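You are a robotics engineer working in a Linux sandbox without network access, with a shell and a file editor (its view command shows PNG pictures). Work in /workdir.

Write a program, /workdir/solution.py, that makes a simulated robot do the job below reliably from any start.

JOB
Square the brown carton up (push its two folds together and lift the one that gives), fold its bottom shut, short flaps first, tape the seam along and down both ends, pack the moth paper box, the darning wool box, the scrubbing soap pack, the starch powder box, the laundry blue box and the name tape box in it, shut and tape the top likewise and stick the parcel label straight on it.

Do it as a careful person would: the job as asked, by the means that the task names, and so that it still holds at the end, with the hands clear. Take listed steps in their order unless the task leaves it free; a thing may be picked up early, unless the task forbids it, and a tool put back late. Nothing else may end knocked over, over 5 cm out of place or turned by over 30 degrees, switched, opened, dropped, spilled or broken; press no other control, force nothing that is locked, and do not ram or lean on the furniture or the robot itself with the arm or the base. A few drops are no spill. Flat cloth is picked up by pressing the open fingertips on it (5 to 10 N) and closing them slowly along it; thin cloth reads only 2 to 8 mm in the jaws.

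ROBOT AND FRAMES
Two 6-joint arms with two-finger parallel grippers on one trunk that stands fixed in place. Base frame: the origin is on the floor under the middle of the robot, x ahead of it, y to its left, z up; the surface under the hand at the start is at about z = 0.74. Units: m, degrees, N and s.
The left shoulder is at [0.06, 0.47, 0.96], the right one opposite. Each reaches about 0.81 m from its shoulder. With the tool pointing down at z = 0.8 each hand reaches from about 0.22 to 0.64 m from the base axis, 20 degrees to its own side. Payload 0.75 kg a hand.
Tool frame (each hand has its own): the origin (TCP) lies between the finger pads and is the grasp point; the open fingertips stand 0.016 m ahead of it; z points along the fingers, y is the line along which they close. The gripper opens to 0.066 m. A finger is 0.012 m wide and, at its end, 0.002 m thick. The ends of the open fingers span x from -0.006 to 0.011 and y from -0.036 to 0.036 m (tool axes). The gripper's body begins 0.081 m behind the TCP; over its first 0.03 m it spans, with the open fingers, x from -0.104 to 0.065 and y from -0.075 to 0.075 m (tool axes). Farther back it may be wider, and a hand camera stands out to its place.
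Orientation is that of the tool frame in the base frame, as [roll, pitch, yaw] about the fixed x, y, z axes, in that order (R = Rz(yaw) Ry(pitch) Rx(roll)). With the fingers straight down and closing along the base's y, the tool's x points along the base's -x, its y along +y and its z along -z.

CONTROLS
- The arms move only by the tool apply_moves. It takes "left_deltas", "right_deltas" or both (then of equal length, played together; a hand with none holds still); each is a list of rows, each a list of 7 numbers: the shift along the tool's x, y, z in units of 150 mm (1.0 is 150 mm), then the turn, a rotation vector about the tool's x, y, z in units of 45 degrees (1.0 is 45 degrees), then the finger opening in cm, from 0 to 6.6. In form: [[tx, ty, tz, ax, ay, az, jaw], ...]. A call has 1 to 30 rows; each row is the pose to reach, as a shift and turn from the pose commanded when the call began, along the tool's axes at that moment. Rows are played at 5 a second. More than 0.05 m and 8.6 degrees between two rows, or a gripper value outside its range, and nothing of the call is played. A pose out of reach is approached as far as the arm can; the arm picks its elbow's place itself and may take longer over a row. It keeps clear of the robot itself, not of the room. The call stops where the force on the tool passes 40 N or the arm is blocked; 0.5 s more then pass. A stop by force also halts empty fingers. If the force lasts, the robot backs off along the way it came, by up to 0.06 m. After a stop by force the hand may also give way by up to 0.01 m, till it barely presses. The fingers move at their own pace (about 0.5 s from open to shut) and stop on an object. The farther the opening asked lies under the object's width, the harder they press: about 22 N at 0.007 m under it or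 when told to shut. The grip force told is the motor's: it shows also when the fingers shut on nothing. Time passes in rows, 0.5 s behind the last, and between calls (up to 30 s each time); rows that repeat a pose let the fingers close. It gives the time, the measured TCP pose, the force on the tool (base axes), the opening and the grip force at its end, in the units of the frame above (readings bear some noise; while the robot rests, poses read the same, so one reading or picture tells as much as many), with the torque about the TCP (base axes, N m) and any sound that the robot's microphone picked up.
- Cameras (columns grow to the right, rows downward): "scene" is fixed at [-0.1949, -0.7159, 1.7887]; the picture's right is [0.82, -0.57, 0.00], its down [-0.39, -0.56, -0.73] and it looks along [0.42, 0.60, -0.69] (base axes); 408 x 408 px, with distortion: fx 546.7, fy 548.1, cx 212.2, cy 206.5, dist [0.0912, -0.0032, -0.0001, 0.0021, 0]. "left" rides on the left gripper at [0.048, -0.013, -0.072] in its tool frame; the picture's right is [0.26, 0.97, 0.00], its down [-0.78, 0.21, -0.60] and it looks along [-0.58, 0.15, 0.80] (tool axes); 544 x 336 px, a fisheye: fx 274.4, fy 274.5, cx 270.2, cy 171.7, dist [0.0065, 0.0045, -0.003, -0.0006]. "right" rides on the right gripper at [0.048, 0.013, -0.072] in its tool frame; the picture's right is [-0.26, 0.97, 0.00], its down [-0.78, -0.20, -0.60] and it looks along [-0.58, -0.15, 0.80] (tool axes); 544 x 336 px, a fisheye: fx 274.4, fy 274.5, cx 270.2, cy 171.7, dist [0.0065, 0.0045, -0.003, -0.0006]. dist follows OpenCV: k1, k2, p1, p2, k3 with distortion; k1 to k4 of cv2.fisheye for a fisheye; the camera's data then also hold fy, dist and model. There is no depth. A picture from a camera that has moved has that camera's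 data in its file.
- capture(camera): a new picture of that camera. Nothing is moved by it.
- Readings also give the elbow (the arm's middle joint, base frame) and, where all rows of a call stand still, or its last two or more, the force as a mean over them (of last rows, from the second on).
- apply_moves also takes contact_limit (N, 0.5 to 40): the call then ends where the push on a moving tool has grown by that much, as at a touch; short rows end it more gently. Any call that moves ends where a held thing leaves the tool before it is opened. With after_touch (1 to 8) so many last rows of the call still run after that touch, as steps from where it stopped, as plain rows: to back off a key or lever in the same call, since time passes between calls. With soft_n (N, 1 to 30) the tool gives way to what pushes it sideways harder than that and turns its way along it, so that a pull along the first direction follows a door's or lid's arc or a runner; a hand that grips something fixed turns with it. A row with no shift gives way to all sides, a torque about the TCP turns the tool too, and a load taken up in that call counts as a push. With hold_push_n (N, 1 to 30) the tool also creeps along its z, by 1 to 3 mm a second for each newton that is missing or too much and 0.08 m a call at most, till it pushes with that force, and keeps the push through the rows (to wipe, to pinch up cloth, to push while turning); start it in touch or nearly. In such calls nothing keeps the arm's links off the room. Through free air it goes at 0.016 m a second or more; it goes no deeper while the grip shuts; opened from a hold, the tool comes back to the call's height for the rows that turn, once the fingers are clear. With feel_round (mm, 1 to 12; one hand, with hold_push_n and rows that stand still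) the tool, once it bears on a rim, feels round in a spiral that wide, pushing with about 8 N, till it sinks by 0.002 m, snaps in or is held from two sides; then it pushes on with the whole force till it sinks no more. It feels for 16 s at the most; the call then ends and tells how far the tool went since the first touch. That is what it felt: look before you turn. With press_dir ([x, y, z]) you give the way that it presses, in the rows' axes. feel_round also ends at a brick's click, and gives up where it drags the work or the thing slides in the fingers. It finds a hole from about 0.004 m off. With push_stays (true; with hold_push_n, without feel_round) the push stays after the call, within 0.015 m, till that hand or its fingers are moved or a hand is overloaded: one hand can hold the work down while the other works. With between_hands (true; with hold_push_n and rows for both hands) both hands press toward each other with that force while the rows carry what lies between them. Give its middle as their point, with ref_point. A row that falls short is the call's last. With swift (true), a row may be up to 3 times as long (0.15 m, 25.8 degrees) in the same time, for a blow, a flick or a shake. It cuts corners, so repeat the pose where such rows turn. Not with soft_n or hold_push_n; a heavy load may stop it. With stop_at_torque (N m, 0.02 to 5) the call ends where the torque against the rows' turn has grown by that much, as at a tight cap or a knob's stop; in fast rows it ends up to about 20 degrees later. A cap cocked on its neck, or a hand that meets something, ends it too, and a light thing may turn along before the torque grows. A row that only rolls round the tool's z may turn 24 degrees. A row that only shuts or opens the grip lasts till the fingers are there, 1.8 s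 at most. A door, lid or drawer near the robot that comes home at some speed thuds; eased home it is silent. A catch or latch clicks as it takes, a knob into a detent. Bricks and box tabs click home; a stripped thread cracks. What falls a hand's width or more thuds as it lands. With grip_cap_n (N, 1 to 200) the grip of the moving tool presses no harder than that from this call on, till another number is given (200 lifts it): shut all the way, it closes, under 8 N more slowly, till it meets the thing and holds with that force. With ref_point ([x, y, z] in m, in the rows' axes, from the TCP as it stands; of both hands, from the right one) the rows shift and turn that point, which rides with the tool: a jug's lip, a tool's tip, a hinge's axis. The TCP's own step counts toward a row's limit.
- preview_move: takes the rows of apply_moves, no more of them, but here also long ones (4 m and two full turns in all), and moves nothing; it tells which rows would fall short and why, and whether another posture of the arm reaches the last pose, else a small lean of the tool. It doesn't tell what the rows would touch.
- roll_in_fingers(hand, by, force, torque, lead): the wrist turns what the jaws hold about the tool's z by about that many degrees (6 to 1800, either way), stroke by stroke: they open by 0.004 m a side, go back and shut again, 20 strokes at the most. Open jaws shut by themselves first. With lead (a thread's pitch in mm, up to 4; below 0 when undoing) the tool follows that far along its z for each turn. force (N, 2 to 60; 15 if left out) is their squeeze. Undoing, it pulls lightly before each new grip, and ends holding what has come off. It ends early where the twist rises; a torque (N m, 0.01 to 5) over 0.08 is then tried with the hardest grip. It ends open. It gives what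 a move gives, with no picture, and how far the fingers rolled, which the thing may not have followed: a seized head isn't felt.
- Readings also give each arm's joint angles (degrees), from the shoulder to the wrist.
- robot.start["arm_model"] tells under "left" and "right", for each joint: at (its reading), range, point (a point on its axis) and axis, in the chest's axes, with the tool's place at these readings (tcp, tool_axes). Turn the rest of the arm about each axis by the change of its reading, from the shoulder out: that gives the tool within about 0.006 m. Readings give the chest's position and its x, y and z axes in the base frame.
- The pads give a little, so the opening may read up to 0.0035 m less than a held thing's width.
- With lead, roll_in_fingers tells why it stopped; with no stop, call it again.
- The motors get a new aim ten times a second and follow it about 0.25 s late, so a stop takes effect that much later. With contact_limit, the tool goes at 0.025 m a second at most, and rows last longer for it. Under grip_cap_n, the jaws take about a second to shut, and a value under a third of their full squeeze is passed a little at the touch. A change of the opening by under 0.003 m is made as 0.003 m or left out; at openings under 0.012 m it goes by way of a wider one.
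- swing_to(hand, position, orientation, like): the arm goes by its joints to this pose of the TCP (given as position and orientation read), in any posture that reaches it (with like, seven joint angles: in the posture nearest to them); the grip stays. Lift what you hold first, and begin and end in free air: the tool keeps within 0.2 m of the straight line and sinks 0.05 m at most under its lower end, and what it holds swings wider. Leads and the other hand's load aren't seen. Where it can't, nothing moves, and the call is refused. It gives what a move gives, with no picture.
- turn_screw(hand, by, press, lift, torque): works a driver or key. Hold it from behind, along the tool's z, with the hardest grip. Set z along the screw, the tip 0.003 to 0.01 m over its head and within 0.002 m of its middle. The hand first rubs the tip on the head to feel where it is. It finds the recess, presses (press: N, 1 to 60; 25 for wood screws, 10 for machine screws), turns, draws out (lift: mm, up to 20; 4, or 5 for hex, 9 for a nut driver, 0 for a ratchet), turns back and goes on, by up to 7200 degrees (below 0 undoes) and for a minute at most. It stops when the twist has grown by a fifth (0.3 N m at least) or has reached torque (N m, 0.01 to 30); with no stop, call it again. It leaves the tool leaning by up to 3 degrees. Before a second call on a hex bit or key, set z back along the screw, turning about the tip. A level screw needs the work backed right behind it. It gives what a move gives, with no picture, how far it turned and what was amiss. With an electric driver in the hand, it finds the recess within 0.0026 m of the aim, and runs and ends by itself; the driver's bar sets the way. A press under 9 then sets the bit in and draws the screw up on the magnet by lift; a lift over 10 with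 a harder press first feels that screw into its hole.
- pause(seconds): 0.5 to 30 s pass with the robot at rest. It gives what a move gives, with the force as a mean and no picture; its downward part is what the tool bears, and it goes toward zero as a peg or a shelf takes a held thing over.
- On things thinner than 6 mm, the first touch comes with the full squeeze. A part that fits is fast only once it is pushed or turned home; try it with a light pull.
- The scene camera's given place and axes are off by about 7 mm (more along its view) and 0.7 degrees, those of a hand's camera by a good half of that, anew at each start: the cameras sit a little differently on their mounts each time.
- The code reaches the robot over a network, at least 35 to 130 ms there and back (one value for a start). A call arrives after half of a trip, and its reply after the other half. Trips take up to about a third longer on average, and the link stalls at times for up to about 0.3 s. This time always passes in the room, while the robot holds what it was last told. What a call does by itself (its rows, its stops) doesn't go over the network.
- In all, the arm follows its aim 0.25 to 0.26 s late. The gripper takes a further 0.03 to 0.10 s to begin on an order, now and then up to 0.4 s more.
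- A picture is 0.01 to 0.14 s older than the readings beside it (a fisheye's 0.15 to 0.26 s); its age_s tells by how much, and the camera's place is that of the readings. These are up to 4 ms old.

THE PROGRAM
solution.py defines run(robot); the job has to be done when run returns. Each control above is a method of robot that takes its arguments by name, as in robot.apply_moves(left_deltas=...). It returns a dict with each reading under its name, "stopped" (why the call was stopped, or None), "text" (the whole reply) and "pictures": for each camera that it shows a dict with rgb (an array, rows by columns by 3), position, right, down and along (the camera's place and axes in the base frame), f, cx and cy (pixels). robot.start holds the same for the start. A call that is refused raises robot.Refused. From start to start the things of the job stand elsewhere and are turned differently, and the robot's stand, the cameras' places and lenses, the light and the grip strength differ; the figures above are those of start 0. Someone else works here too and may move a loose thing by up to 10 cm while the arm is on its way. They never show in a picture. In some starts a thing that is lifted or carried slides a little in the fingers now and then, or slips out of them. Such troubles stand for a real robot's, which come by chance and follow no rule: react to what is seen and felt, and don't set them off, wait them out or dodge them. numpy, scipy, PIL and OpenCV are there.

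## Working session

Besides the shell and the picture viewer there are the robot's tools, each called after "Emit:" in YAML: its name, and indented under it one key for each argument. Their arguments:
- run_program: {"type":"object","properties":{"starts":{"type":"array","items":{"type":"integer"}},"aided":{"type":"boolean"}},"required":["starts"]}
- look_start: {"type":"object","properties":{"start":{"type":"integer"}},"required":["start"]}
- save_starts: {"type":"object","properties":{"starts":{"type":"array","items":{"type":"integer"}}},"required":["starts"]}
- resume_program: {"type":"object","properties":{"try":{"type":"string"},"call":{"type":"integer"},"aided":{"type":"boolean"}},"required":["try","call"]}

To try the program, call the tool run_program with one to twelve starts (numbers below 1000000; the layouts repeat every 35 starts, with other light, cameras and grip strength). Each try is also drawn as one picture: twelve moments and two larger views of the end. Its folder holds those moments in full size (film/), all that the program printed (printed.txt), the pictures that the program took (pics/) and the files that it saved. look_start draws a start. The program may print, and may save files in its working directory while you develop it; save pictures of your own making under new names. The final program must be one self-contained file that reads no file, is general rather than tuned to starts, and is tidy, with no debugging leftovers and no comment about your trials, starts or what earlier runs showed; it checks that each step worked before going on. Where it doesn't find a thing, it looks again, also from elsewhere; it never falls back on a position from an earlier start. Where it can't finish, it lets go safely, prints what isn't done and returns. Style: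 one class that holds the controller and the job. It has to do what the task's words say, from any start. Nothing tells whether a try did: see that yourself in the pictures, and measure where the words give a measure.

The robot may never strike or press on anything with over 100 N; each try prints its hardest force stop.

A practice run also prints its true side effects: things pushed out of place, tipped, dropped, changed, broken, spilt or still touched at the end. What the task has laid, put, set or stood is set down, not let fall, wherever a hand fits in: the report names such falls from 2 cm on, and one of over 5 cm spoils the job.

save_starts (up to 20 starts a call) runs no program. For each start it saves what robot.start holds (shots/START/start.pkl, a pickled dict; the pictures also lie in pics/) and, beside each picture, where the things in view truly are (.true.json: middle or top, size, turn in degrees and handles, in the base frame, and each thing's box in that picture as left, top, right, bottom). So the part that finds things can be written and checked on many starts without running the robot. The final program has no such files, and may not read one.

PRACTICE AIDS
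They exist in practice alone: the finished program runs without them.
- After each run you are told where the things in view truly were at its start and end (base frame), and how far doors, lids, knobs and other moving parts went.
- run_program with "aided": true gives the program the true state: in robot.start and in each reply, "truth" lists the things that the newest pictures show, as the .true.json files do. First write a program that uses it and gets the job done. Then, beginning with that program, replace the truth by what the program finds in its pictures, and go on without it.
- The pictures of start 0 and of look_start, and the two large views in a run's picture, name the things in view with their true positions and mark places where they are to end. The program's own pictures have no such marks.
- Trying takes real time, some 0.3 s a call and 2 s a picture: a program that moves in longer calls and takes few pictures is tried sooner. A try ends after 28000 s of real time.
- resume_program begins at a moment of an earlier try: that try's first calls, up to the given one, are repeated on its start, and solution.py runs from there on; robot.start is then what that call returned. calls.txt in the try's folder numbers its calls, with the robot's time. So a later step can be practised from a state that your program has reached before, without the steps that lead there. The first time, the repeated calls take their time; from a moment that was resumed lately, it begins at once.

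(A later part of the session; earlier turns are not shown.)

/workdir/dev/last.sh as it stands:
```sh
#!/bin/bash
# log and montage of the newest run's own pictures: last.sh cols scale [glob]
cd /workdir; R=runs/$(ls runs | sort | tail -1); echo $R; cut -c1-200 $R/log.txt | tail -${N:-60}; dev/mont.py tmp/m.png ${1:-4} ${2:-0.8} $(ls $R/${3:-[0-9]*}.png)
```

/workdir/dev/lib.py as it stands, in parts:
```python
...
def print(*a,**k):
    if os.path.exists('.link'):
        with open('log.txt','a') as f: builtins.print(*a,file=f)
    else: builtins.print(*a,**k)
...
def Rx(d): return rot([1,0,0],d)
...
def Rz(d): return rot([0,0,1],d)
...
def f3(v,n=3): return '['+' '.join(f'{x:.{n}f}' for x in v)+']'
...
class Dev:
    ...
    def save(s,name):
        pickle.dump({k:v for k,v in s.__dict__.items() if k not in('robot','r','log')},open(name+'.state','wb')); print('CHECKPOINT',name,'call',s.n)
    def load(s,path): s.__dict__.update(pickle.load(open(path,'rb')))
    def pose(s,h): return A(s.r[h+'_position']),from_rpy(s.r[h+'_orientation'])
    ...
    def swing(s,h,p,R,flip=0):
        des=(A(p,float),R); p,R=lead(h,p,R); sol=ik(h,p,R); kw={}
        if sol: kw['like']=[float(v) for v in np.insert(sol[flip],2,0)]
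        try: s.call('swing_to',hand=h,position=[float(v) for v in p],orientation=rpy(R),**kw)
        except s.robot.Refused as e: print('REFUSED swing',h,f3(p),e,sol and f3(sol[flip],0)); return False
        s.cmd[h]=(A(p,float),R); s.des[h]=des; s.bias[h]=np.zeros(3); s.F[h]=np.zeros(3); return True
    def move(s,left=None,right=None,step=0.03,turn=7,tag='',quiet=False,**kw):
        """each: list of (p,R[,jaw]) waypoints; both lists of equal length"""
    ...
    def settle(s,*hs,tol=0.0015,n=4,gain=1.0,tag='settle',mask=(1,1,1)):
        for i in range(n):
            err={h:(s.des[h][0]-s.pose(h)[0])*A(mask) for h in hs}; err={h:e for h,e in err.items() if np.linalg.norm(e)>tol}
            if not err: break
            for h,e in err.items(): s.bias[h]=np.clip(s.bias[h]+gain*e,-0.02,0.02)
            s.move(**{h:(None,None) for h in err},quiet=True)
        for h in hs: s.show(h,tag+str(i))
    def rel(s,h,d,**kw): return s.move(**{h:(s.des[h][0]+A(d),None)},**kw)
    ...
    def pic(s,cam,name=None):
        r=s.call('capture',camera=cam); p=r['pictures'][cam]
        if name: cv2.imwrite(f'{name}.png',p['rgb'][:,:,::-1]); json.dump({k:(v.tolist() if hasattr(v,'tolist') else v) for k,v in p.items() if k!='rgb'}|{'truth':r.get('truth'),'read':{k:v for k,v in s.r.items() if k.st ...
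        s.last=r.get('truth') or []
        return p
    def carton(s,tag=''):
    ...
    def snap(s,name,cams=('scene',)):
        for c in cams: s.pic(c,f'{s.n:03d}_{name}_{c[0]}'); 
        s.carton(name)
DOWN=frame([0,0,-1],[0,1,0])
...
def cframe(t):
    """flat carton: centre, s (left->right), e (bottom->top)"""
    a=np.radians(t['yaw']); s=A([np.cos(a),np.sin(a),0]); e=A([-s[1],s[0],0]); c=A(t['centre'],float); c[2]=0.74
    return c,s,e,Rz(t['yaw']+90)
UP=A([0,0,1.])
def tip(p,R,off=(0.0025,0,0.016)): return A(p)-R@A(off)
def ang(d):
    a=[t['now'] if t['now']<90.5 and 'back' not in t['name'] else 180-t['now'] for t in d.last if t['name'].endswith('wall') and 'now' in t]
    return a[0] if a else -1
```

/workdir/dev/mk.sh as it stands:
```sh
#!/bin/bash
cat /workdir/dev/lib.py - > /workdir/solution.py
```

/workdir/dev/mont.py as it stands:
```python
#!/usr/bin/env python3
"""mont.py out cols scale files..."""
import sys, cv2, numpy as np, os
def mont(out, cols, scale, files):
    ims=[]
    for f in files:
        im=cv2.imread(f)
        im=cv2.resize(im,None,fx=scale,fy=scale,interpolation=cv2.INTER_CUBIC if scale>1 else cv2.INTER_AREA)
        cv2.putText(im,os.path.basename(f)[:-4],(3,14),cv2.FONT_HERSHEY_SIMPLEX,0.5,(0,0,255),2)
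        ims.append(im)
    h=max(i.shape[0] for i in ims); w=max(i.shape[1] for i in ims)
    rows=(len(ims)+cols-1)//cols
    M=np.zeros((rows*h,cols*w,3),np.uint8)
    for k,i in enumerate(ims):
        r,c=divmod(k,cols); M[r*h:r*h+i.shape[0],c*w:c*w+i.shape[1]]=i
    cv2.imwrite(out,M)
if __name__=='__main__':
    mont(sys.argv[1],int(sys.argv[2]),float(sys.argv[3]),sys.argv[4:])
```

Emit:
resume_program:
  try: "009_start36"
  call: 30
  aided: true

```text
start 36: the program ran to its end; ended at 64 s after 25 calls; force stops 0; side effects: post gun is still touched; picture: runs/023_start36/film.png
truly, at the start (base frame, m): brown carton middle [0.45, 0.085, 0.742], turned -90.0 degrees; moth paper box middle [0.516, 0.488, 0.752], turned 122.0 degrees; brown carton inside top [0.405, 0.085, 0.828], turned -90.0 degrees; darning wool box middle [0.688, 0.298, 0.755], turned -20.0 degrees; scrubbing soap pack middle [0.355, 0.29, 0.757], turned 4.0 degrees; starch powder box middle [0.531, 0.26, 0.759], turned -9.0 degrees; laundry blue box middle [0.32, 0.435, 0.755], turned -121.0 degrees; name tape box middle [0.617, 0.175, 0.753], turned 85.0 degrees; parcel label middle [0.51, -0.455, 0.815], turned -90.0 degrees; brown carton back bottom flap middle [0.356, -0.085, 0.752], turned to 0.0 degrees (shut 90.0, open 0.0); brown carton right bottom flap middle [0.36, -0.12, 0.745], turned to -0.0 degrees (shut 90.0, open 0.0); brown carton front bottom flap middle [0.356, 0.085, 0.742], turned to 0.0 degrees (shut 90.0, open 0.0); brown carton back wall middle [0.45, -0.085, 0.752], turned to 178.0 degrees (shut 90.0, open 0.0); brown carton left bottom flap middle [0.36, 0.12, 0.749], turned to 0.0 degrees (shut 90.0, open 0.0); brown carton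 right wall middle [0.45, -0.12, 0.745], turned to 2.0 degrees (shut 90.0, open 0.0); brown carton left wall middle [0.45, 0.12, 0.749], turned to 2.0 degrees (shut 90.0, open 0.0)
truly, at the end (base frame, m): brown carton middle [0.45, 0.085, 0.742], turned -90.0 degrees; moth paper box middle [0.516, 0.488, 0.752], turned 122.0 degrees; brown carton inside top [0.405, 0.085, 0.829], turned -90.0 degrees; darning wool box middle [0.688, 0.298, 0.755], turned -20.0 degrees; scrubbing soap pack middle [0.355, 0.29, 0.757], turned 4.0 degrees; starch powder box middle [0.531, 0.26, 0.759], turned -9.0 degrees; laundry blue box middle [0.32, 0.435, 0.755], turned -121.0 degrees; name tape box middle [0.617, 0.175, 0.753], turned 85.0 degrees; parcel label middle [0.51, -0.455, 0.815], turned -90.0 degrees; red tape gun middle [0.483, -0.223, 0.963], turned 153.0 degrees; brown carton left wall middle [0.45, 0.12, 0.749], turned to 2.0 degrees (shut 90.0, open 0.0); brown carton left bottom flap middle [0.36, 0.12, 0.748], turned to 0.4 degrees (shut 90.0, open 0.0); brown carton left top flap middle [0.54, 0.12, 0.749], turned to 0.0 degrees (shut 90.0, open 0.0); brown carton front bottom flap middle [0.356, 0.085, 0.742], turned to -0.0 degrees (shut 90.0, open 0.0); brown carton front top flap middle [0.544, 0.085, 0.742], turned to 0.0 degrees (shut 90.0, open 0.0); brown carton back wall middle [0.45, -0.085, 0.752], turned to 178.0 degrees (shut 90.0, open 0.0)
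truly, parts that move: brown carton back bottom flap turns from 90 (shut) to 0 (open) degrees: 0 at the start, 0 to 0 on the way, 0 at the end; brown carton right bottom flap turns from 90 (shut) to 0 (open) degrees: -0 at the start, -0 to -0 on the way, -0 at the end; brown carton front bottom flap turns from 90 (shut) to 0 (open) degrees: 0 at the start, 0 to 0 on the way, -0 at the end; brown carton back wall turns from 90 (shut) to 0 (open) degrees: 178 at the start, 178 to 178 on the way, 178 at the end; brown carton left bottom flap turns from 90 (shut) to 0 (open) degrees: 0 at the start, 0 to 0.4 on the way, 0.4 at the end; brown carton right wall turns from 90 (shut) to 0 (open) degrees: 2 at the start, 2 to 2 on the way, 2 at the end; brown carton left wall turns from 90 (shut) to 0 (open) degrees: 2 at the start, 2 to 2 on the way, 2 at the end; brown carton left top flap turns from 90 (shut) to 0 (open) degrees: 0 at the start, 0 to 0 on the way, 0 at the end
```

```bash
cd /workdir; dev/last.sh 3 1.1
```

```text
runs/023_start36
33  R p[0.417 0.121 0.956] e[0 1 16] r[1 -0 -0] F[1 1 4] w21.7  
34  R p[0.326 0.122 0.956] e[9 2 16] r[2 -1 -1] F[4 2 7] w21.7  
   T p3 C[0.450 0.085 0.742] yaw-90.0 tilt0 G[0.355 0.117 0.909] yaw8.0 tilt91 h[[0.326, 0.117, 1.0]] babo=0 frbo=-0 frto=0 in[0.405 0.085 0.829] y-90 lebo=0 leto=0 lewa=2
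37  R p[0.315 0.115 0.963] e[-1 -5 -27] r[-3 1 -0] F[0 -1 -6] w21.7  
   T p3up C[0.450 0.085 0.742] yaw-90.0 tilt0 G[0.342 0.107 0.916] yaw-33.0 tilt87 h[[0.317, 0.113, 1.007]] babo=0 frbo=-0 frto=0 in[0.405 0.085 0.829] y-90 lebo=0 leto=0 lewa=2
39  R p[0.345 -0.099 1.083] e[2 1 -9] r[-1 1 0] F[4 2 -2] w21.7  
REFUSED swing right [0.335 -0.137 1.099] it found no way there; nothing moved [71 3 93 -51 77 -105]
IK WARN right  ['[39 -1 99 43 53 109]', '[50 -9 113 11 28 157]', '[62 -7 117 -46 37 234]', '[70 4 111 -56 61 266]']
   >> ['right hand out of reach, approached as far as the arm can: row 6 (row 6: joint 6 at its end (1 is at the shoulder); short by 0.008 m and 7.0 degrees)']
IK WARN right  ['[52 -8 115 -3 27 175]', '[71 8 110 -56 65 273]', '[71 9 111 -57 63 276]', '[71 11 112 -58 62 278]']
42  R p[0.338 -0.122 1.004] e[8 25 61] r[3 3 56] F[1 1 -2] w21.7  
IK WARN right  ['[52 -6 122 -4 17 176]', '[73 19 101 -56 65 277]', '[75 27 88 -54 69 273]', '[77 36 72 -52 75 268]']
   >> ['right hand out of reach, approached as far as the arm can: row 1 (row 1: joint 6 at its end (1 is at the shoulder); short by 0.011 m and 0.0 degrees)']
43  R p[0.339 -0.121 1.003] e[9 -135 61] r[3 3 56] F[0 -0 -2] w21.7  
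   T p1 C[0.450 0.085 0.742] yaw-90.0 tilt0 G[0.353 -0.140 0.950] yaw-94.0 tilt87 h[[0.34, -0.124, 1.043]] babo=0 frbo=-0 frto=0 in[0.405 0.085 0.829] y-90 lebo=0 leto=0 lewa=2
IK WARN right  ['[52 -6 122 -4 17 176]', '[77 37 67 -51 78 265]', '[77 36 65 -51 80 262]']
46  R p[0.336 -0.121 1.034] e[6 -134 42] r[2 5 56] F[-2 1 -7] w21.7  
   T p1up C[0.450 0.085 0.742] yaw-90.0 tilt0 G[0.349 -0.140 0.982] yaw-110.0 tilt85 h[[0.338, -0.122, 1.074]] babo=0 frbo=-0 frto=0 in[0.405 0.085 0.829] y-90 lebo=0 leto=0 lewa=2
IK WARN right  ['[52 -8 116 -2 26 174]', '[76 29 74 -51 73 268]', '[75 24 84 -52 66 276]', '[74 19 92 -54 59 283]', '[73 14 100 -58 53 291]']
IK WARN right  ['[31 -3 112 50 41 133]', '[73 15 101 121 -51 114]', '[73 16 103 119 -50 117]', '[73 18 104 117 -49 120]']
49  R p[0.390 -0.154 0.994] e[60 -105 56] r[3 2 56] F[1 0 -3] w21.7  
IK WARN right  ['[31 0 117 60 36 120]', '[71 12 113 113 -46 124]', '[69 6 122 110 -43 127]', '[66 1 130 106 -40 129]']
50  R p[0.483 -0.219 0.979] e[153 -50 41] r[3 4 56] F[-4 0 -4] w21.7  
   T p2 C[0.450 0.085 0.742] yaw-90.0 tilt0 G[0.481 -0.223 0.926] yaw150.0 tilt88 h[[0.499, -0.232, 1.019]] bawa=178 frbo=-0 frto=0 in[0.405 0.085 0.829] y-90 lebo=0 leto=0 lewa=2
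IK WARN right  ['[15 12 104 59 49 113]', '[66 -2 128 111 -42 123]', '[66 -4 126 115 -43 117]']
53  R p[0.488 -0.218 1.015] e[158 -49 27] r[3 4 57] F[0 -0 -5] w21.7  
   T p2up C[0.450 0.085 0.742] yaw-90.0 tilt0 G[0.483 -0.223 0.963] yaw153.0 tilt87 h[[0.503, -0.231, 1.056]] bawa=178 frbo=-0 frto=0 in[0.405 0.085 0.829] y-90 lebo=0 leto=0 lewa=2
```

View /workdir/tmp/m.png

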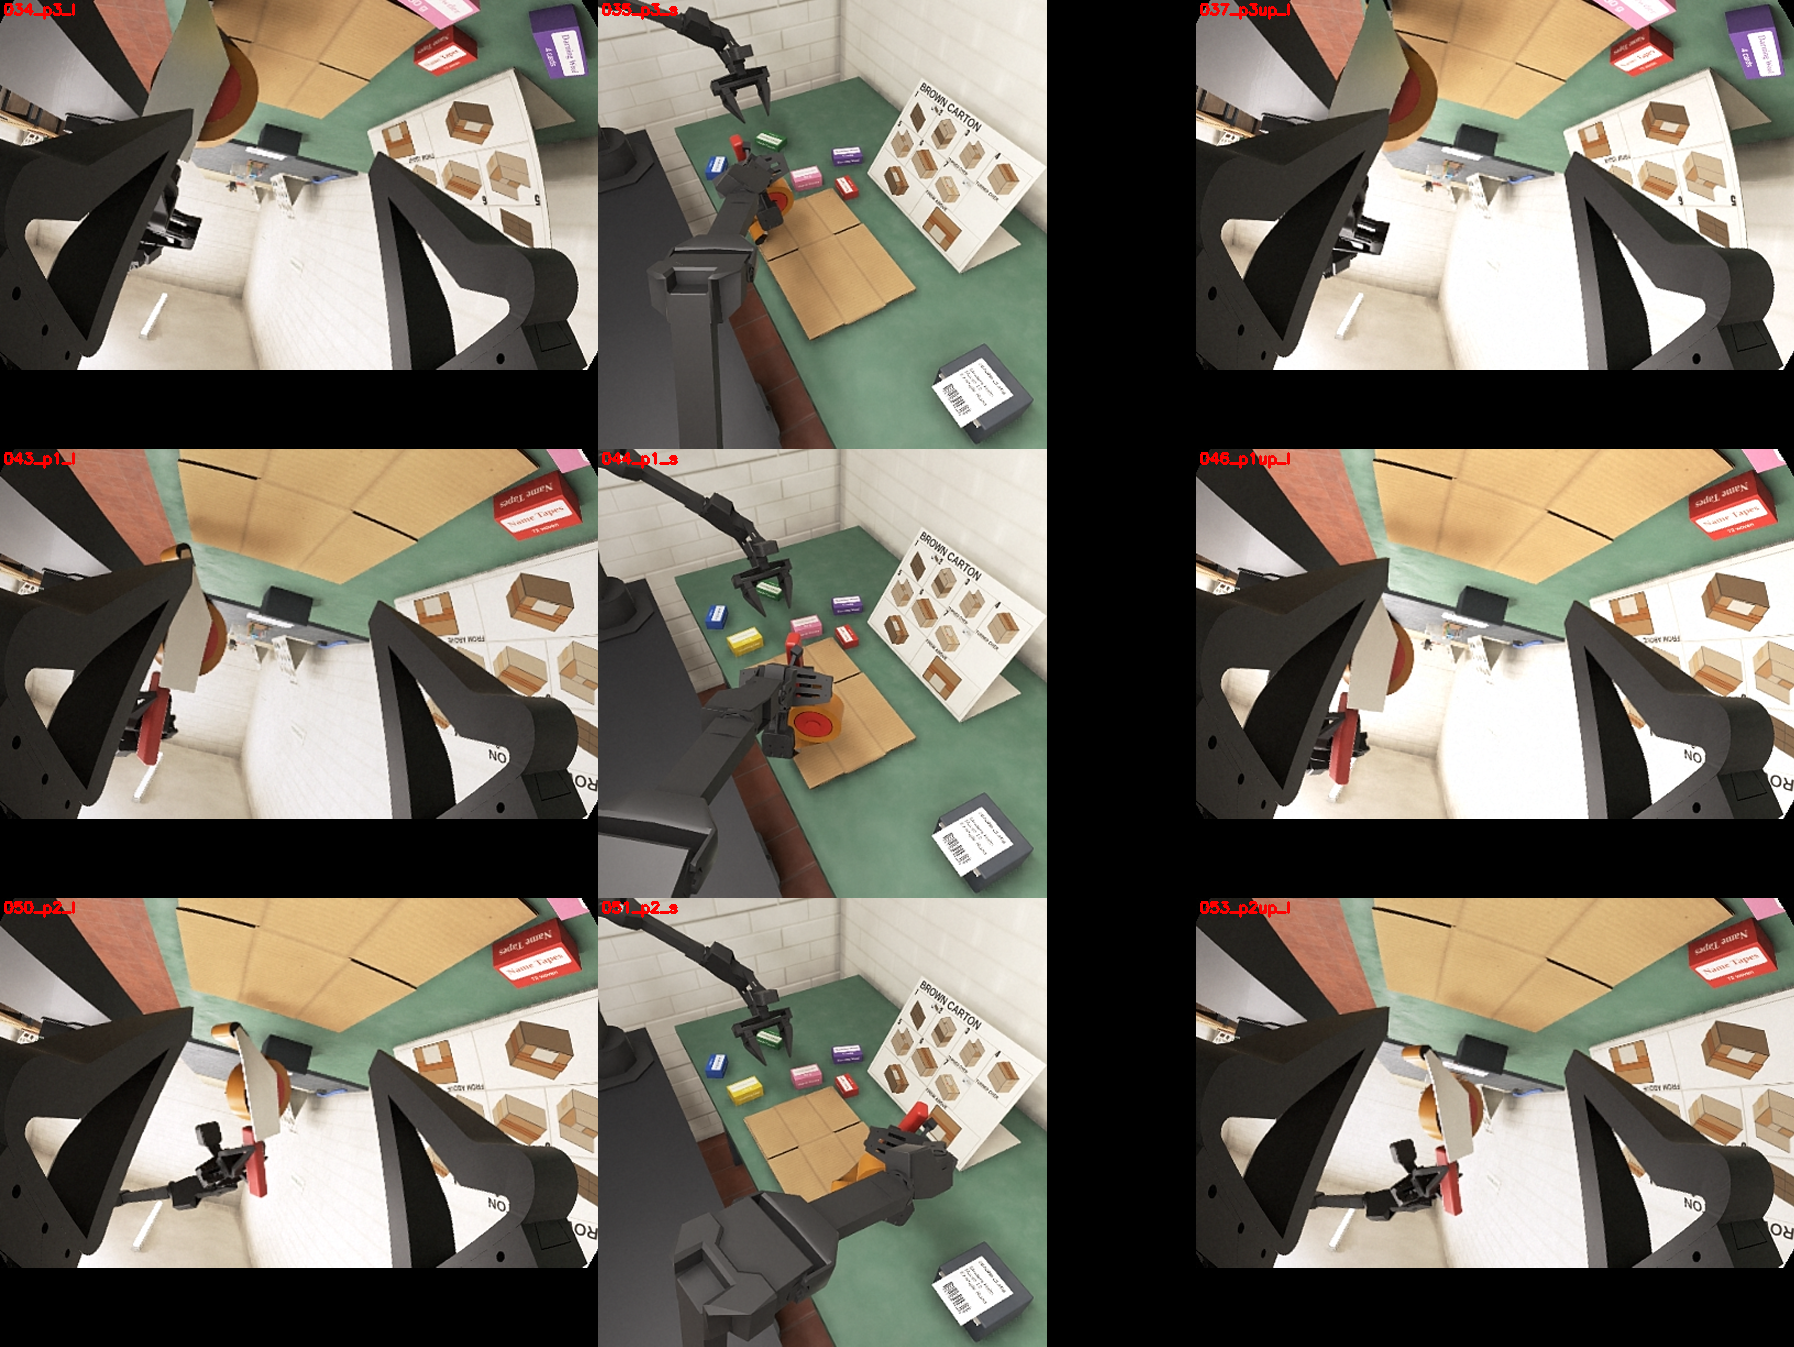

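```bash
cd /workdir
python3 - <<'E'
import cv2,numpy as np
a=[cv2.imread(f'runs/{f}.png')[40:260] for f in ('017_start5/031_e_r','017_start5/032_e_l','019_start5/055_e_r')]
cv2.imwrite('tmp/m.png',cv2.resize(np.vstack(a),None,fx=2.4,fy=2.4,interpolation=cv2.INTER_CUBIC))
E
```

```text
(no output)
```

View /workdir/tmp/m.png

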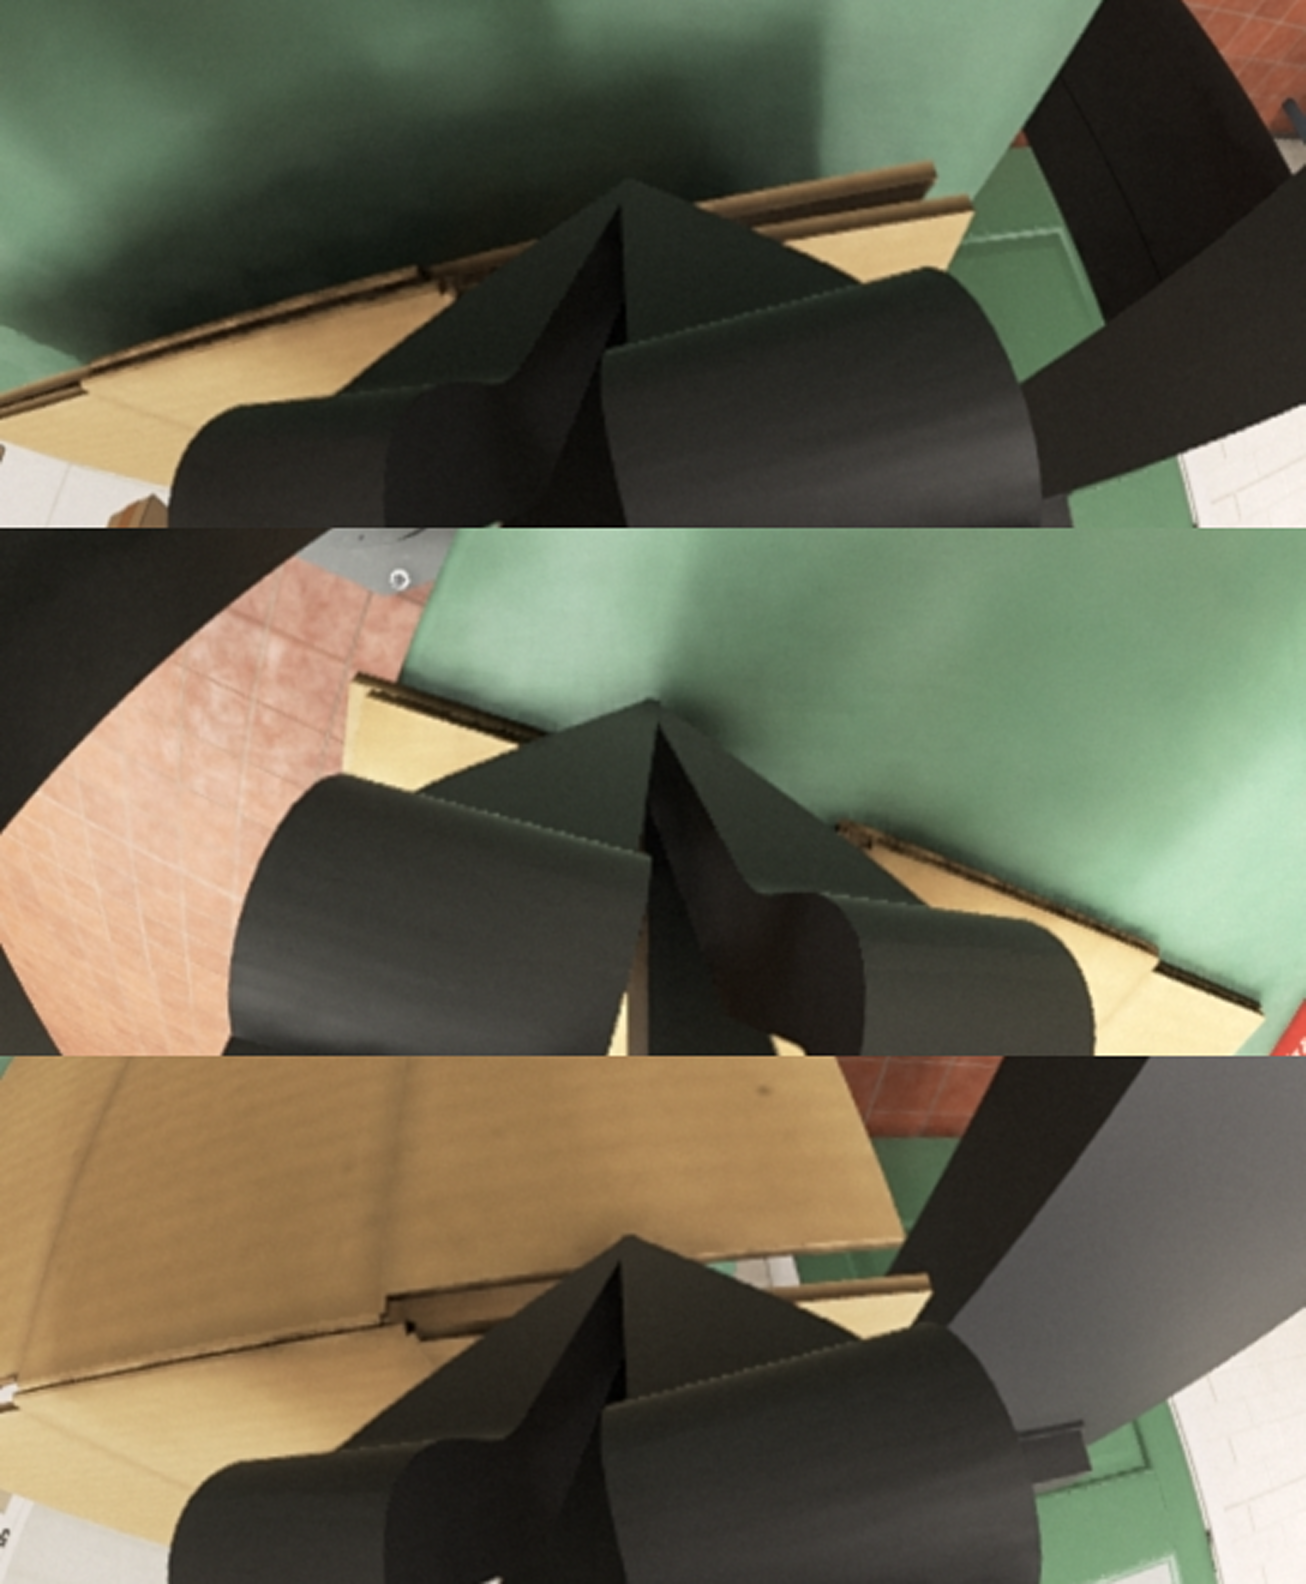

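```bash
cd /workdir; dev/mk.sh <<'E'
def run(robot):
    d=Dev(robot); d.load('/workdir/runs/019_start5/a.state'); d.r=robot.start
    c,s,e,Y=cframe(d.T['brown carton'])
    p0=d.des['right'][0]; t0=np.radians(92); RR=d.des['right'][1]
    rad=lambda t:s*np.cos(np.radians(t))+UP*np.sin(np.radians(t))
    arc=lambda t:p0+0.17*(rad(t)-rad(92))
    d.move(right=[(arc(t),None,None,-s*3-rad(t)*(t-92)*0.4) for t in (97,102,106)],step=0.01); d.snap('a')
    d.move(left=(d.des['left'][0]-s*0.08+UP*0.05,None,None,(0,0,0)),step=0.02); d.snap('b')
    d.move(left=(d.des['left'][0]-s*0.1+UP*0.15,None),step=0.04,quiet=True)
    for t in (120,135,150,160):
        d.move(right=[(arc(t),None,None,-s*2-rad(t)*2-UP*3)],step=0.01); d.snap('c%d'%t)
    d.save('c')
    d.move(right=[(arc(t),None,None,(0,0,0)) for t in range(150,69,-10)],step=0.015); d.snap('d')
    d.move(right=(d.des['right'][0]+s*0.08+UP*0.05,None)); d.snap('e'); d.save('e')
E
```

```text
(no output)
```

Emit:
resume_program:
  try: "019_start5"
  call: 35
  aided: true

```text
start 5: the program ran to its end; ended at 48 s after 17 calls; force stops 0; side effects: none; picture: runs/024_start5/film.png
truly, at the start (base frame, m): brown carton middle [0.403, 0.074, 0.742], turned -79.0 degrees; moth paper box middle [0.477, 0.498, 0.752], turned 127.0 degrees; brown carton inside top [0.359, 0.066, 0.828], turned -79.0 degrees; darning wool box middle [0.687, 0.393, 0.755], turned 31.0 degrees; scrubbing soap pack middle [0.443, 0.347, 0.757], turned 75.0 degrees; starch powder box middle [0.604, 0.106, 0.759], turned -163.0 degrees; laundry blue box middle [0.366, 0.48, 0.755], turned -98.0 degrees; name tape box middle [0.585, 0.244, 0.753], turned 147.0 degrees; parcel label middle [0.446, -0.499,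 0.815], turned -71.0 degrees; brown carton front bottom flap middle [0.311, 0.057, 0.742], turned to 0.0 degrees (shut 90.0, open 0.0); brown carton left bottom flap middle [0.308, 0.092, 0.749], turned to 0.0 degrees (shut 90.0, open 0.0); brown carton back bottom flap middle [0.342, -0.11, 0.752], turned to 0.0 degrees (shut 90.0, open 0.0); brown carton left wall middle [0.396, 0.109, 0.749], turned to 2.0 degrees (shut 90.0, open 0.0); brown carton back wall middle [0.434, -0.093, 0.752], turned to 178.0 degrees (shut 90.0, open 0.0); brown carton left top flap middle [0.485, 0.125, 0.749], turned to 0.0 degrees (shut 90.0, open 0.0); brown carton front top flap middle [0.495, 0.092, 0.742], turned to 0.0 degrees (shut 90.0, open 0.0)
truly, at the end (base frame, m): brown carton middle [0.434, 0.213, 0.742], turned -102.0 degrees; moth paper box middle [0.477, 0.498, 0.752], turned 127.0 degrees; brown carton inside top [0.391, 0.223, 0.828], turned -102.0 degrees; darning wool box middle [0.687, 0.393, 0.755], turned 31.0 degrees; scrubbing soap pack middle [0.452, 0.379, 0.757], turned 78.0 degrees; starch powder box middle [0.604, 0.106, 0.759], turned -163.0 degrees; laundry blue box middle [0.366, 0.48, 0.755], turned -98.0 degrees; name tape box middle [0.616, 0.268, 0.753], turned 96.0 degrees; parcel label middle [0.446, -0.499, 0.815], turned -71.0 degrees; brown carton left bottom flap middle [0.358, 0.288, 0.801], turned to 1.2 degrees (shut 90.0, open 0.0); brown carton left wall middle [0.446, 0.27, 0.802], turned to 41.8 degrees (shut 90.0, open 0.0); brown carton front bottom flap middle [0.342, 0.233, 0.742], turned to 0.6 degrees (shut 90.0, open 0.0); brown carton right wall middle [0.396, 0.033, 0.799], turned to 41.8 degrees (shut 90.0, open 0.0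); brown carton right top flap middle [0.484, 0.014, 0.799], turned to -0.0 degrees (shut 90.0, open 0.0); brown carton right bottom flap middle [0.308, 0.052, 0.8], turned to 1.3 degrees (shut 90.0, open 0.0); brown carton back bottom flap middle [0.316, 0.109, 0.86], turned to -1.0 degrees (shut 90.0, open 0.0)
truly, parts that move: brown carton front bottom flap turns from 90 (shut) to 0 (open) degrees: 0 at the start, -0.1 to 0.6 on the way, 0.6 at the end; brown carton left bottom flap turns from 90 (shut) to 0 (open) degrees: 0 at the start, 0 to 5.3 on the way, 1.2 at the end; brown carton back bottom flap turns from 90 (shut) to 0 (open) degrees: 0 at the start, -1.9 to 0 on the way, -1 at the end; brown carton left wall turns from 90 (shut) to 0 (open) degrees: 2 at the start, 2 to 104.8 on the way, 41.8 at the end; brown carton back wall turns from 90 (shut) to 0 (open) degrees: 178 at the start, 75.2 to 178 on the way, 138.2 at the end; brown carton left top flap turns from 90 (shut) to 0 (open) degrees: 0 at the start, 0 to 0 on the way, 0 at the end; brown carton front top flap turns from 90 (shut) to 0 (open) degrees: 0 at the start, 0 to 0.1 on the way, 0.1 at the end; brown carton right bottom flap turns from 90 (shut) to 0 (open) degrees: 0.4 at the start, 0.4 to 4.6 on the way, 1.3 at the end
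```

```bash
cd /workdir; dev/last.sh 4 0.9
```

```text
runs/024_start5
36  R p[0.346 -0.009 0.923] e[-7 0 1] r[1 -0 0] F[-3 -4 7] w0.0  
   T a C[0.420 0.087 0.747] yaw-85.0 tilt2 babo=-1 bawa=75 frbo=-0 in[0.376 0.079 0.834] y-85 lebo=5 lewa=105 ribo=5 riwa=105
38  L p[0.296 0.280 0.808] e[1 -3 -1] r[-0 -0 -0] F[1 -0 -2] w0.0  
   T b C[0.420 0.087 0.742] yaw-85.0 tilt0 babo=-1 bawa=77 in[0.375 0.083 0.829] y-85 lebo=1 leto=0 lewa=103 ribo=4 riwa=103
41  R p[0.343 0.025 0.898] e[-7 -4 -7] r[-1 0 0] F[-3 -4 2] w0.0  
   T c120 C[0.427 0.180 0.742] yaw-98.0 tilt0 babo=-1 bato=0 bawa=102 in[0.383 0.186 0.828] y-98 lebo=1 ribo=2 rito=0 riwa=78
43  R p[0.341 0.060 0.872] e[-5 -4 -7] r[-1 0 0] F[-4 -5 1] w0.0  
   T c135 C[0.428 0.181 0.742] yaw-98.0 tilt0 babo=-1 bato=0 bawa=90 frbo=1 in[0.384 0.187 0.828] y-98 lebo=1 ribo=2 rito=0 riwa=90
45  R p[0.339 0.086 0.838] e[-5 -5 -6] r[-1 0 0] F[-3 -6 1] w0.0  
   T c150 C[0.431 0.200 0.742] yaw-101.0 tilt0 babo=-1 bawa=89 frbo=1 in[0.388 0.208 0.828] y-101 lebo=1 lewa=91 ribo=2 rito=0 riwa=91
47  R p[0.340 0.100 0.811] e[-3 -4 -5] r[-1 0 0] F[-4 -6 2] w0.0  
   T c160 C[0.434 0.212 0.742] yaw-102.0 tilt0 babo=-1 bawa=88 frbo=1 frto=0 in[0.390 0.221 0.828] y-102 lebo=1 ribo=2 rito=0 riwa=92
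CHECKPOINT c call 48
49  R p[0.357 -0.113 0.909] e[-5 1 -9] r[-0 0 0] F[4 2 -1] w0.0  
   T d C[0.434 0.213 0.742] yaw-102.0 tilt0 babo=-1 bato=0 bawa=138 in[0.391 0.223 0.828] y-102 lebo=1 ribo=1 rito=-0 riwa=42
51  R p[0.365 -0.192 0.960] e[-5 2 -8] r[0 0 -0] F[3 2 -0] w0.0  
   T e C[0.434 0.213 0.742] yaw-102.0 tilt0 babo=-1 frbo=1 in[0.391 0.223 0.828] y-102 lebo=1 lewa=42 ribo=1 rito=-0 riwa=42
CHECKPOINT e call 52
```

View /workdir/tmp/m.png

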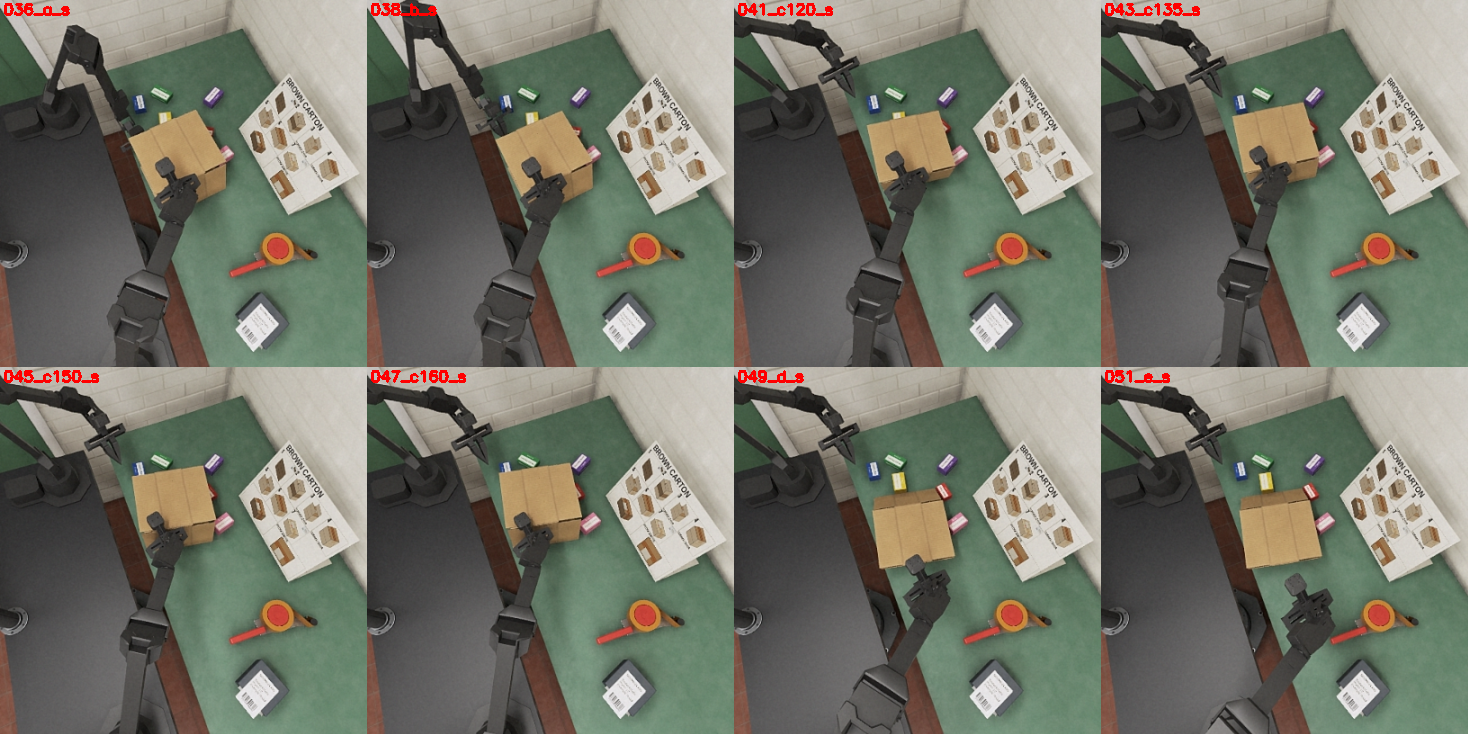

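```bash
cd /workdir
cat >> dev/lib.py <<'E'
def ctrue(d):
    """carton frame from whatever truth is in view"""
    T={t['name']:t for t in d.last}
    if 'brown carton' in T: return cframe(T['brown carton'])
    return cframe(d.T['brown carton'])
E
dev/mk.sh <<'E'
def run(robot):
    d=Dev(robot); d.pic('scene'); d.move(left=(None,None,0),quiet=True)
    first=True
    for zone in (-0.075,-0.01):
      for lt in (5,28):
        c,s,e,Y=ctrue(d); RL=Y@Rx(-lt)@Rz(-90)@DOWN; L=c-0.12*s+zone*e
        if first: d.swing('left',tip(L-0.014*s+0.1*UP,RL),RL)
        d.move(left=(tip(L-0.014*s+0.025*UP,RL),RL,0,(0,0,0)),quiet=True); d.settle('left',tol=0.002,n=2)
        d.bias['left'][2]=0; d.move(left=(tip(L-0.014*s-0.004*UP,RL),RL),step=0.01)
        for name,RR,jaw,off,h in (('fork',Y@Rx(18)@DOWN,6.6,(0.0025,-0.033,0.016),0.003),('c5',Y@Rx(5)@Rz(90)@DOWN,0,(-0.003,0,0.016),0.003),('c30',Y@Rx(30)@Rz(90)@DOWN,0,(-0.003,0,0.016),0.006)):
            c,s,e,Y=ctrue(d); R=c+0.29*s+zone*e
            if first: d.swing('right',tip(R+0.015*s+0.1*UP,RR,off),RR); first=False
            d.move(right=[(tip(R+0.015*s+0.04*UP,RR,off),RR,jaw,(0,0,0)),(tip(R+0.015*s+h*UP,RR,off),RR)],quiet=True); d.settle('right',mask=(0,0,1),tol=0.001,n=3)
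            d.move(right=(d.des['right'][0]-s*0.035,None),step=0.008,quiet=True)
            p=d.pose('right')[0]; p[2]=d.des['right'][0][2]; out=[]
            for F in (10,20):
                d.move(left=(None,None,None,s*F*0.5),right=(p,None,None,-s*F),quiet=True)
                st=d.move(right=(p+UP*0.035,None),step=0.005,quiet=True); f=d.r['right_wrist_force']; dz=d.pose('right')[0][2]-p[2]
                d.pic('scene'); out.append(f"F{F}: ang {ang(d):.1f} dz {dz*1000:.0f} f{f3(f,0)} {(st or '')[:40]}")
                d.move(right=(p,None),step=0.008,quiet=True)
            print('RESULT',zone,lt,name,out)
            d.move(left=(None,None,None,(0,0,0)),right=[(p+s*0.02,None,None,(0,0,0)),(p+s*0.02+UP*0.05,None)],quiet=True) if 0 else None
            d.move(left=(None,None,None,(0,0,0)),right=(p+s*0.02,None,None,(0,0,0)),quiet=True); d.rel('right',UP*0.05,quiet=True); d.bias['right'][:]=0
            d.pic('scene')
        d.move(left=(d.des['left'][0]+UP*0.035-s*0.005,None),quiet=True); d.pic('scene'); d.carton()
E
```

```text
(no output)
```

Emit:
run_program:
  starts: [5,22]
  aided: true

```text
start 5: the program ran to its end; ended at 255 s after 201 calls; force stops 1, the hardest at 40 N; side effects: none; picture: runs/025_start5/film.png
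truly, at the start (base frame, m): brown carton middle [0.403, 0.074, 0.742], turned -79.0 degrees; moth paper box middle [0.477, 0.498, 0.752], turned 127.0 degrees; brown carton inside top [0.359, 0.066, 0.828], turned -79.0 degrees; darning wool box middle [0.687, 0.393, 0.755], turned 31.0 degrees; scrubbing soap pack middle [0.443, 0.347, 0.757], turned 75.0 degrees; starch powder box middle [0.604, 0.106, 0.759], turned -163.0 degrees; laundry blue box middle [0.366, 0.48, 0.755], turned -98.0 degrees; name tape box middle [0.585, 0.244, 0.753], turned 147.0 degrees; parcel label middle [0.446, -0.499, 0.815], turned -71.0 degrees; brown carton front bottom flap middle [0.311, 0.057, 0.742], turned to 0.0 degrees (shut 90.0, open 0.0); brown carton left bottom flap middle [0.308, 0.092, 0.749], turned to 0.0 degrees (shut 90.0, open 0.0); brown carton back bottom flap middle [0.342, -0.11, 0.752], turned to 0.0 degrees (shut 90.0, open 0.0); brown carton left wall middle [0.396, 0.109, 0.749], turned to 2.0 degrees (shut 90.0, open 0.0); brown carton back wall middle [0.434, -0.093, 0.752], turned to 178.0 degrees (shut 90.0, open 0.0); brown carton left top flap middle [0.485, 0.125, 0.749], turned to 0.0 degrees (shut 90.0, open 0.0); brown carton front top flap middle [0.495, 0.092, 0.742], turned to 0.0 degrees (shut 90.0, open 0.0)
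truly, at the end (base frame, m): brown carton middle [0.403, 0.114, 0.742], turned -82.0 degrees; moth paper box middle [0.477, 0.498, 0.752], turned 127.0 degrees; brown carton inside top [0.359, 0.108, 0.828], turned -82.0 degrees; darning wool box middle [0.687, 0.393, 0.755], turned 31.0 degrees; scrubbing soap pack middle [0.443, 0.347, 0.757], turned 75.0 degrees; starch powder box middle [0.604, 0.106, 0.759], turned -163.0 degrees; laundry blue box middle [0.366, 0.48, 0.755], turned -98.0 degrees; name tape box middle [0.585, 0.244, 0.753], turned 147.0 degrees; parcel label middle [0.446, -0.499, 0.815], turned -71.0 degrees; brown carton left wall middle [0.398, 0.149, 0.749], turned to 2.0 degrees (shut 90.0, open 0.0); brown carton right wall middle [0.43, -0.09, 0.745], turned to 2.0 degrees (shut 90.0, open 0.0); brown carton left bottom flap middle [0.309, 0.137, 0.749], turned to -1.0 degrees (shut 90.0, open 0.0); brown carton left top flap middle [0.488, 0.161, 0.749], turned to -0.1 degrees (shut 90.0, open 0.0); brown carton right bottom flap middle [0.341, -0.101, 0.745], turned to -0.1 degrees (shut 90.0, open 0.0); brown carton right top flap middle [0.52, -0.077, 0.745], turned to 0.4 degrees (shut 90.0, open 0.0); brown carton back wall middle [0.426, -0.055, 0.752], turned to 178.0 degrees (shut 90.0, open 0.0)
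truly, parts that move: brown carton front bottom flap turns from 90 (shut) to 0 (open) degrees: 0 at the start, -0.9 to 0 on the way, 0 at the end; brown carton left bottom flap turns from 90 (shut) to 0 (open) degrees: 0 at the start, -1.7 to 0.5 on the way, -1 at the end; brown carton back bottom flap turns from 90 (shut) to 0 (open) degrees: 0 at the start, -3.1 to 0 on the way, -1.1 at the end; brown carton left wall turns from 90 (shut) to 0 (open) degrees: 2 at the start, 2 to 10.6 on the way, 2 at the end; brown carton back wall turns from 90 (shut) to 0 (open) degrees: 178 at the start, 169.4 to 178 on the way, 178 at the end; brown carton left top flap turns from 90 (shut) to 0 (open) degrees: 0 at the start, -0.1 to 0 on the way, -0.1 at the end; brown carton front top flap turns from 90 (shut) to 0 (open) degrees: 0 at the start, 0 to 0.5 on the way, 0.3 at the end; brown carton back top flap turns from 90 (shut) to 0 (open) degrees: 0 at the start, -0.1 to 0 on the way, -0.1 at the end

start 22: the program ran to its end; ended at 245 s after 200 calls; force stops 3, the hardest at 54 N; side effects: none; picture: runs/025_start22/film.png
truly, at the start (base frame, m): brown carton middle [0.393, 0.11, 0.742], turned -84.0 degrees; moth paper box middle [0.629, 0.399, 0.752], turned -114.0 degrees; brown carton inside top [0.349, 0.106, 0.828], turned -84.0 degrees; darning wool box middle [0.343, 0.349, 0.755], turned 153.0 degrees; scrubbing soap pack middle [0.455, 0.317, 0.757], turned 58.0 degrees; starch powder box middle [0.459, 0.475, 0.759], turned -84.0 degrees; laundry blue box middle [0.596, 0.5, 0.755], turned -176.0 degrees; name tape box middle [0.641, 0.158, 0.753], turned -128.0 degrees; parcel label middle [0.501, -0.456, 0.815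], turned -89.0 degrees; brown carton back bottom flap middle [0.318, -0.068, 0.752], turned to 0.0 degrees (shut 90.0, open 0.0); brown carton front bottom flap middle [0.3, 0.101, 0.742], turned to 0.0 degrees (shut 90.0, open 0.0); brown carton left bottom flap middle [0.3, 0.136, 0.749], turned to 0.0 degrees (shut 90.0, open 0.0); brown carton back wall middle [0.411, -0.059, 0.752], turned to 178.0 degrees (shut 90.0, open 0.0); brown carton left wall middle [0.39, 0.145, 0.749], turned to 2.0 degrees (shut 90.0, open 0.0); brown carton back top flap middle [0.504, -0.049, 0.752], turned to 0.0 degrees (shut 90.0, open 0.0); brown carton front top flap middle [0.487, 0.12, 0.742], turned to 0.0 degrees (shut 90.0, open 0.0)
truly, at the end (base frame, m): brown carton middle [0.319, 0.062, 0.742], turned -81.0 degrees; moth paper box middle [0.629, 0.399, 0.752], turned -114.0 degrees; brown carton inside top [0.275, 0.055, 0.829], turned -81.0 degrees; darning wool box middle [0.343, 0.349, 0.755], turned 153.0 degrees; scrubbing soap pack middle [0.455, 0.317, 0.757], turned 58.0 degrees; starch powder box middle [0.459, 0.475, 0.759], turned -84.0 degrees; laundry blue box middle [0.596, 0.5, 0.755], turned -176.0 degrees; name tape box middle [0.641, 0.158, 0.753], turned -128.0 degrees; parcel label middle [0.501, -0.456, 0.815], turned -89.0 degrees; red tape gun middle [0.523, -0.304, 0.769], turned 16.0 degrees; brown carton left top flap middle [0.402, 0.11, 0.748], turned to 0.3 degrees (shut 90.0, open 0.0); brown carton left wall middle [0.314, 0.096, 0.749], turned to 2.0 degrees (shut 90.0, open 0.0); brown carton front top flap middle [0.412, 0.076, 0.742], turned to -0.0 degrees (shut 90.0, open 0.0); brown carton right top flap middle [0.439, -0.127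, 0.745], turned to -0.1 degrees (shut 90.0, open 0.0); brown carton right wall middle [0.35, -0.141, 0.745], turned to 2.0 degrees (shut 90.0, open 0.0); brown carton back top flap middle [0.437, -0.092, 0.751], turned to 0.4 degrees (shut 90.0, open 0.0)
truly, parts that move: brown carton back bottom flap turns from 90 (shut) to 0 (open) degrees: 0 at the start, 0 to 0.4 on the way, 0.3 at the end; brown carton front bottom flap turns from 90 (shut) to 0 (open) degrees: 0 at the start, -1.2 to 0.6 on the way, 0.5 at the end; brown carton left bottom flap turns from 90 (shut) to 0 (open) degrees: 0 at the start, -2.3 to 0.4 on the way, -0.6 at the end; brown carton back wall turns from 90 (shut) to 0 (open) degrees: 178 at the start, 171.1 to 178 on the way, 178 at the end; brown carton left wall turns from 90 (shut) to 0 (open) degrees: 2 at the start, 2 to 8.9 on the way, 2 at the end; brown carton back top flap turns from 90 (shut) to 0 (open) degrees: 0 at the start, 0 to 0.4 on the way, 0.4 at the end; brown carton front top flap turns from 90 (shut) to 0 (open) degrees: 0 at the start, 0 to 0.2 on the way, -0 at the end; brown carton left top flap turns from 90 (shut) to 0 (open) degrees: 0 at the start, 0 to 0.3 on the way, 0.3 at the end
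```

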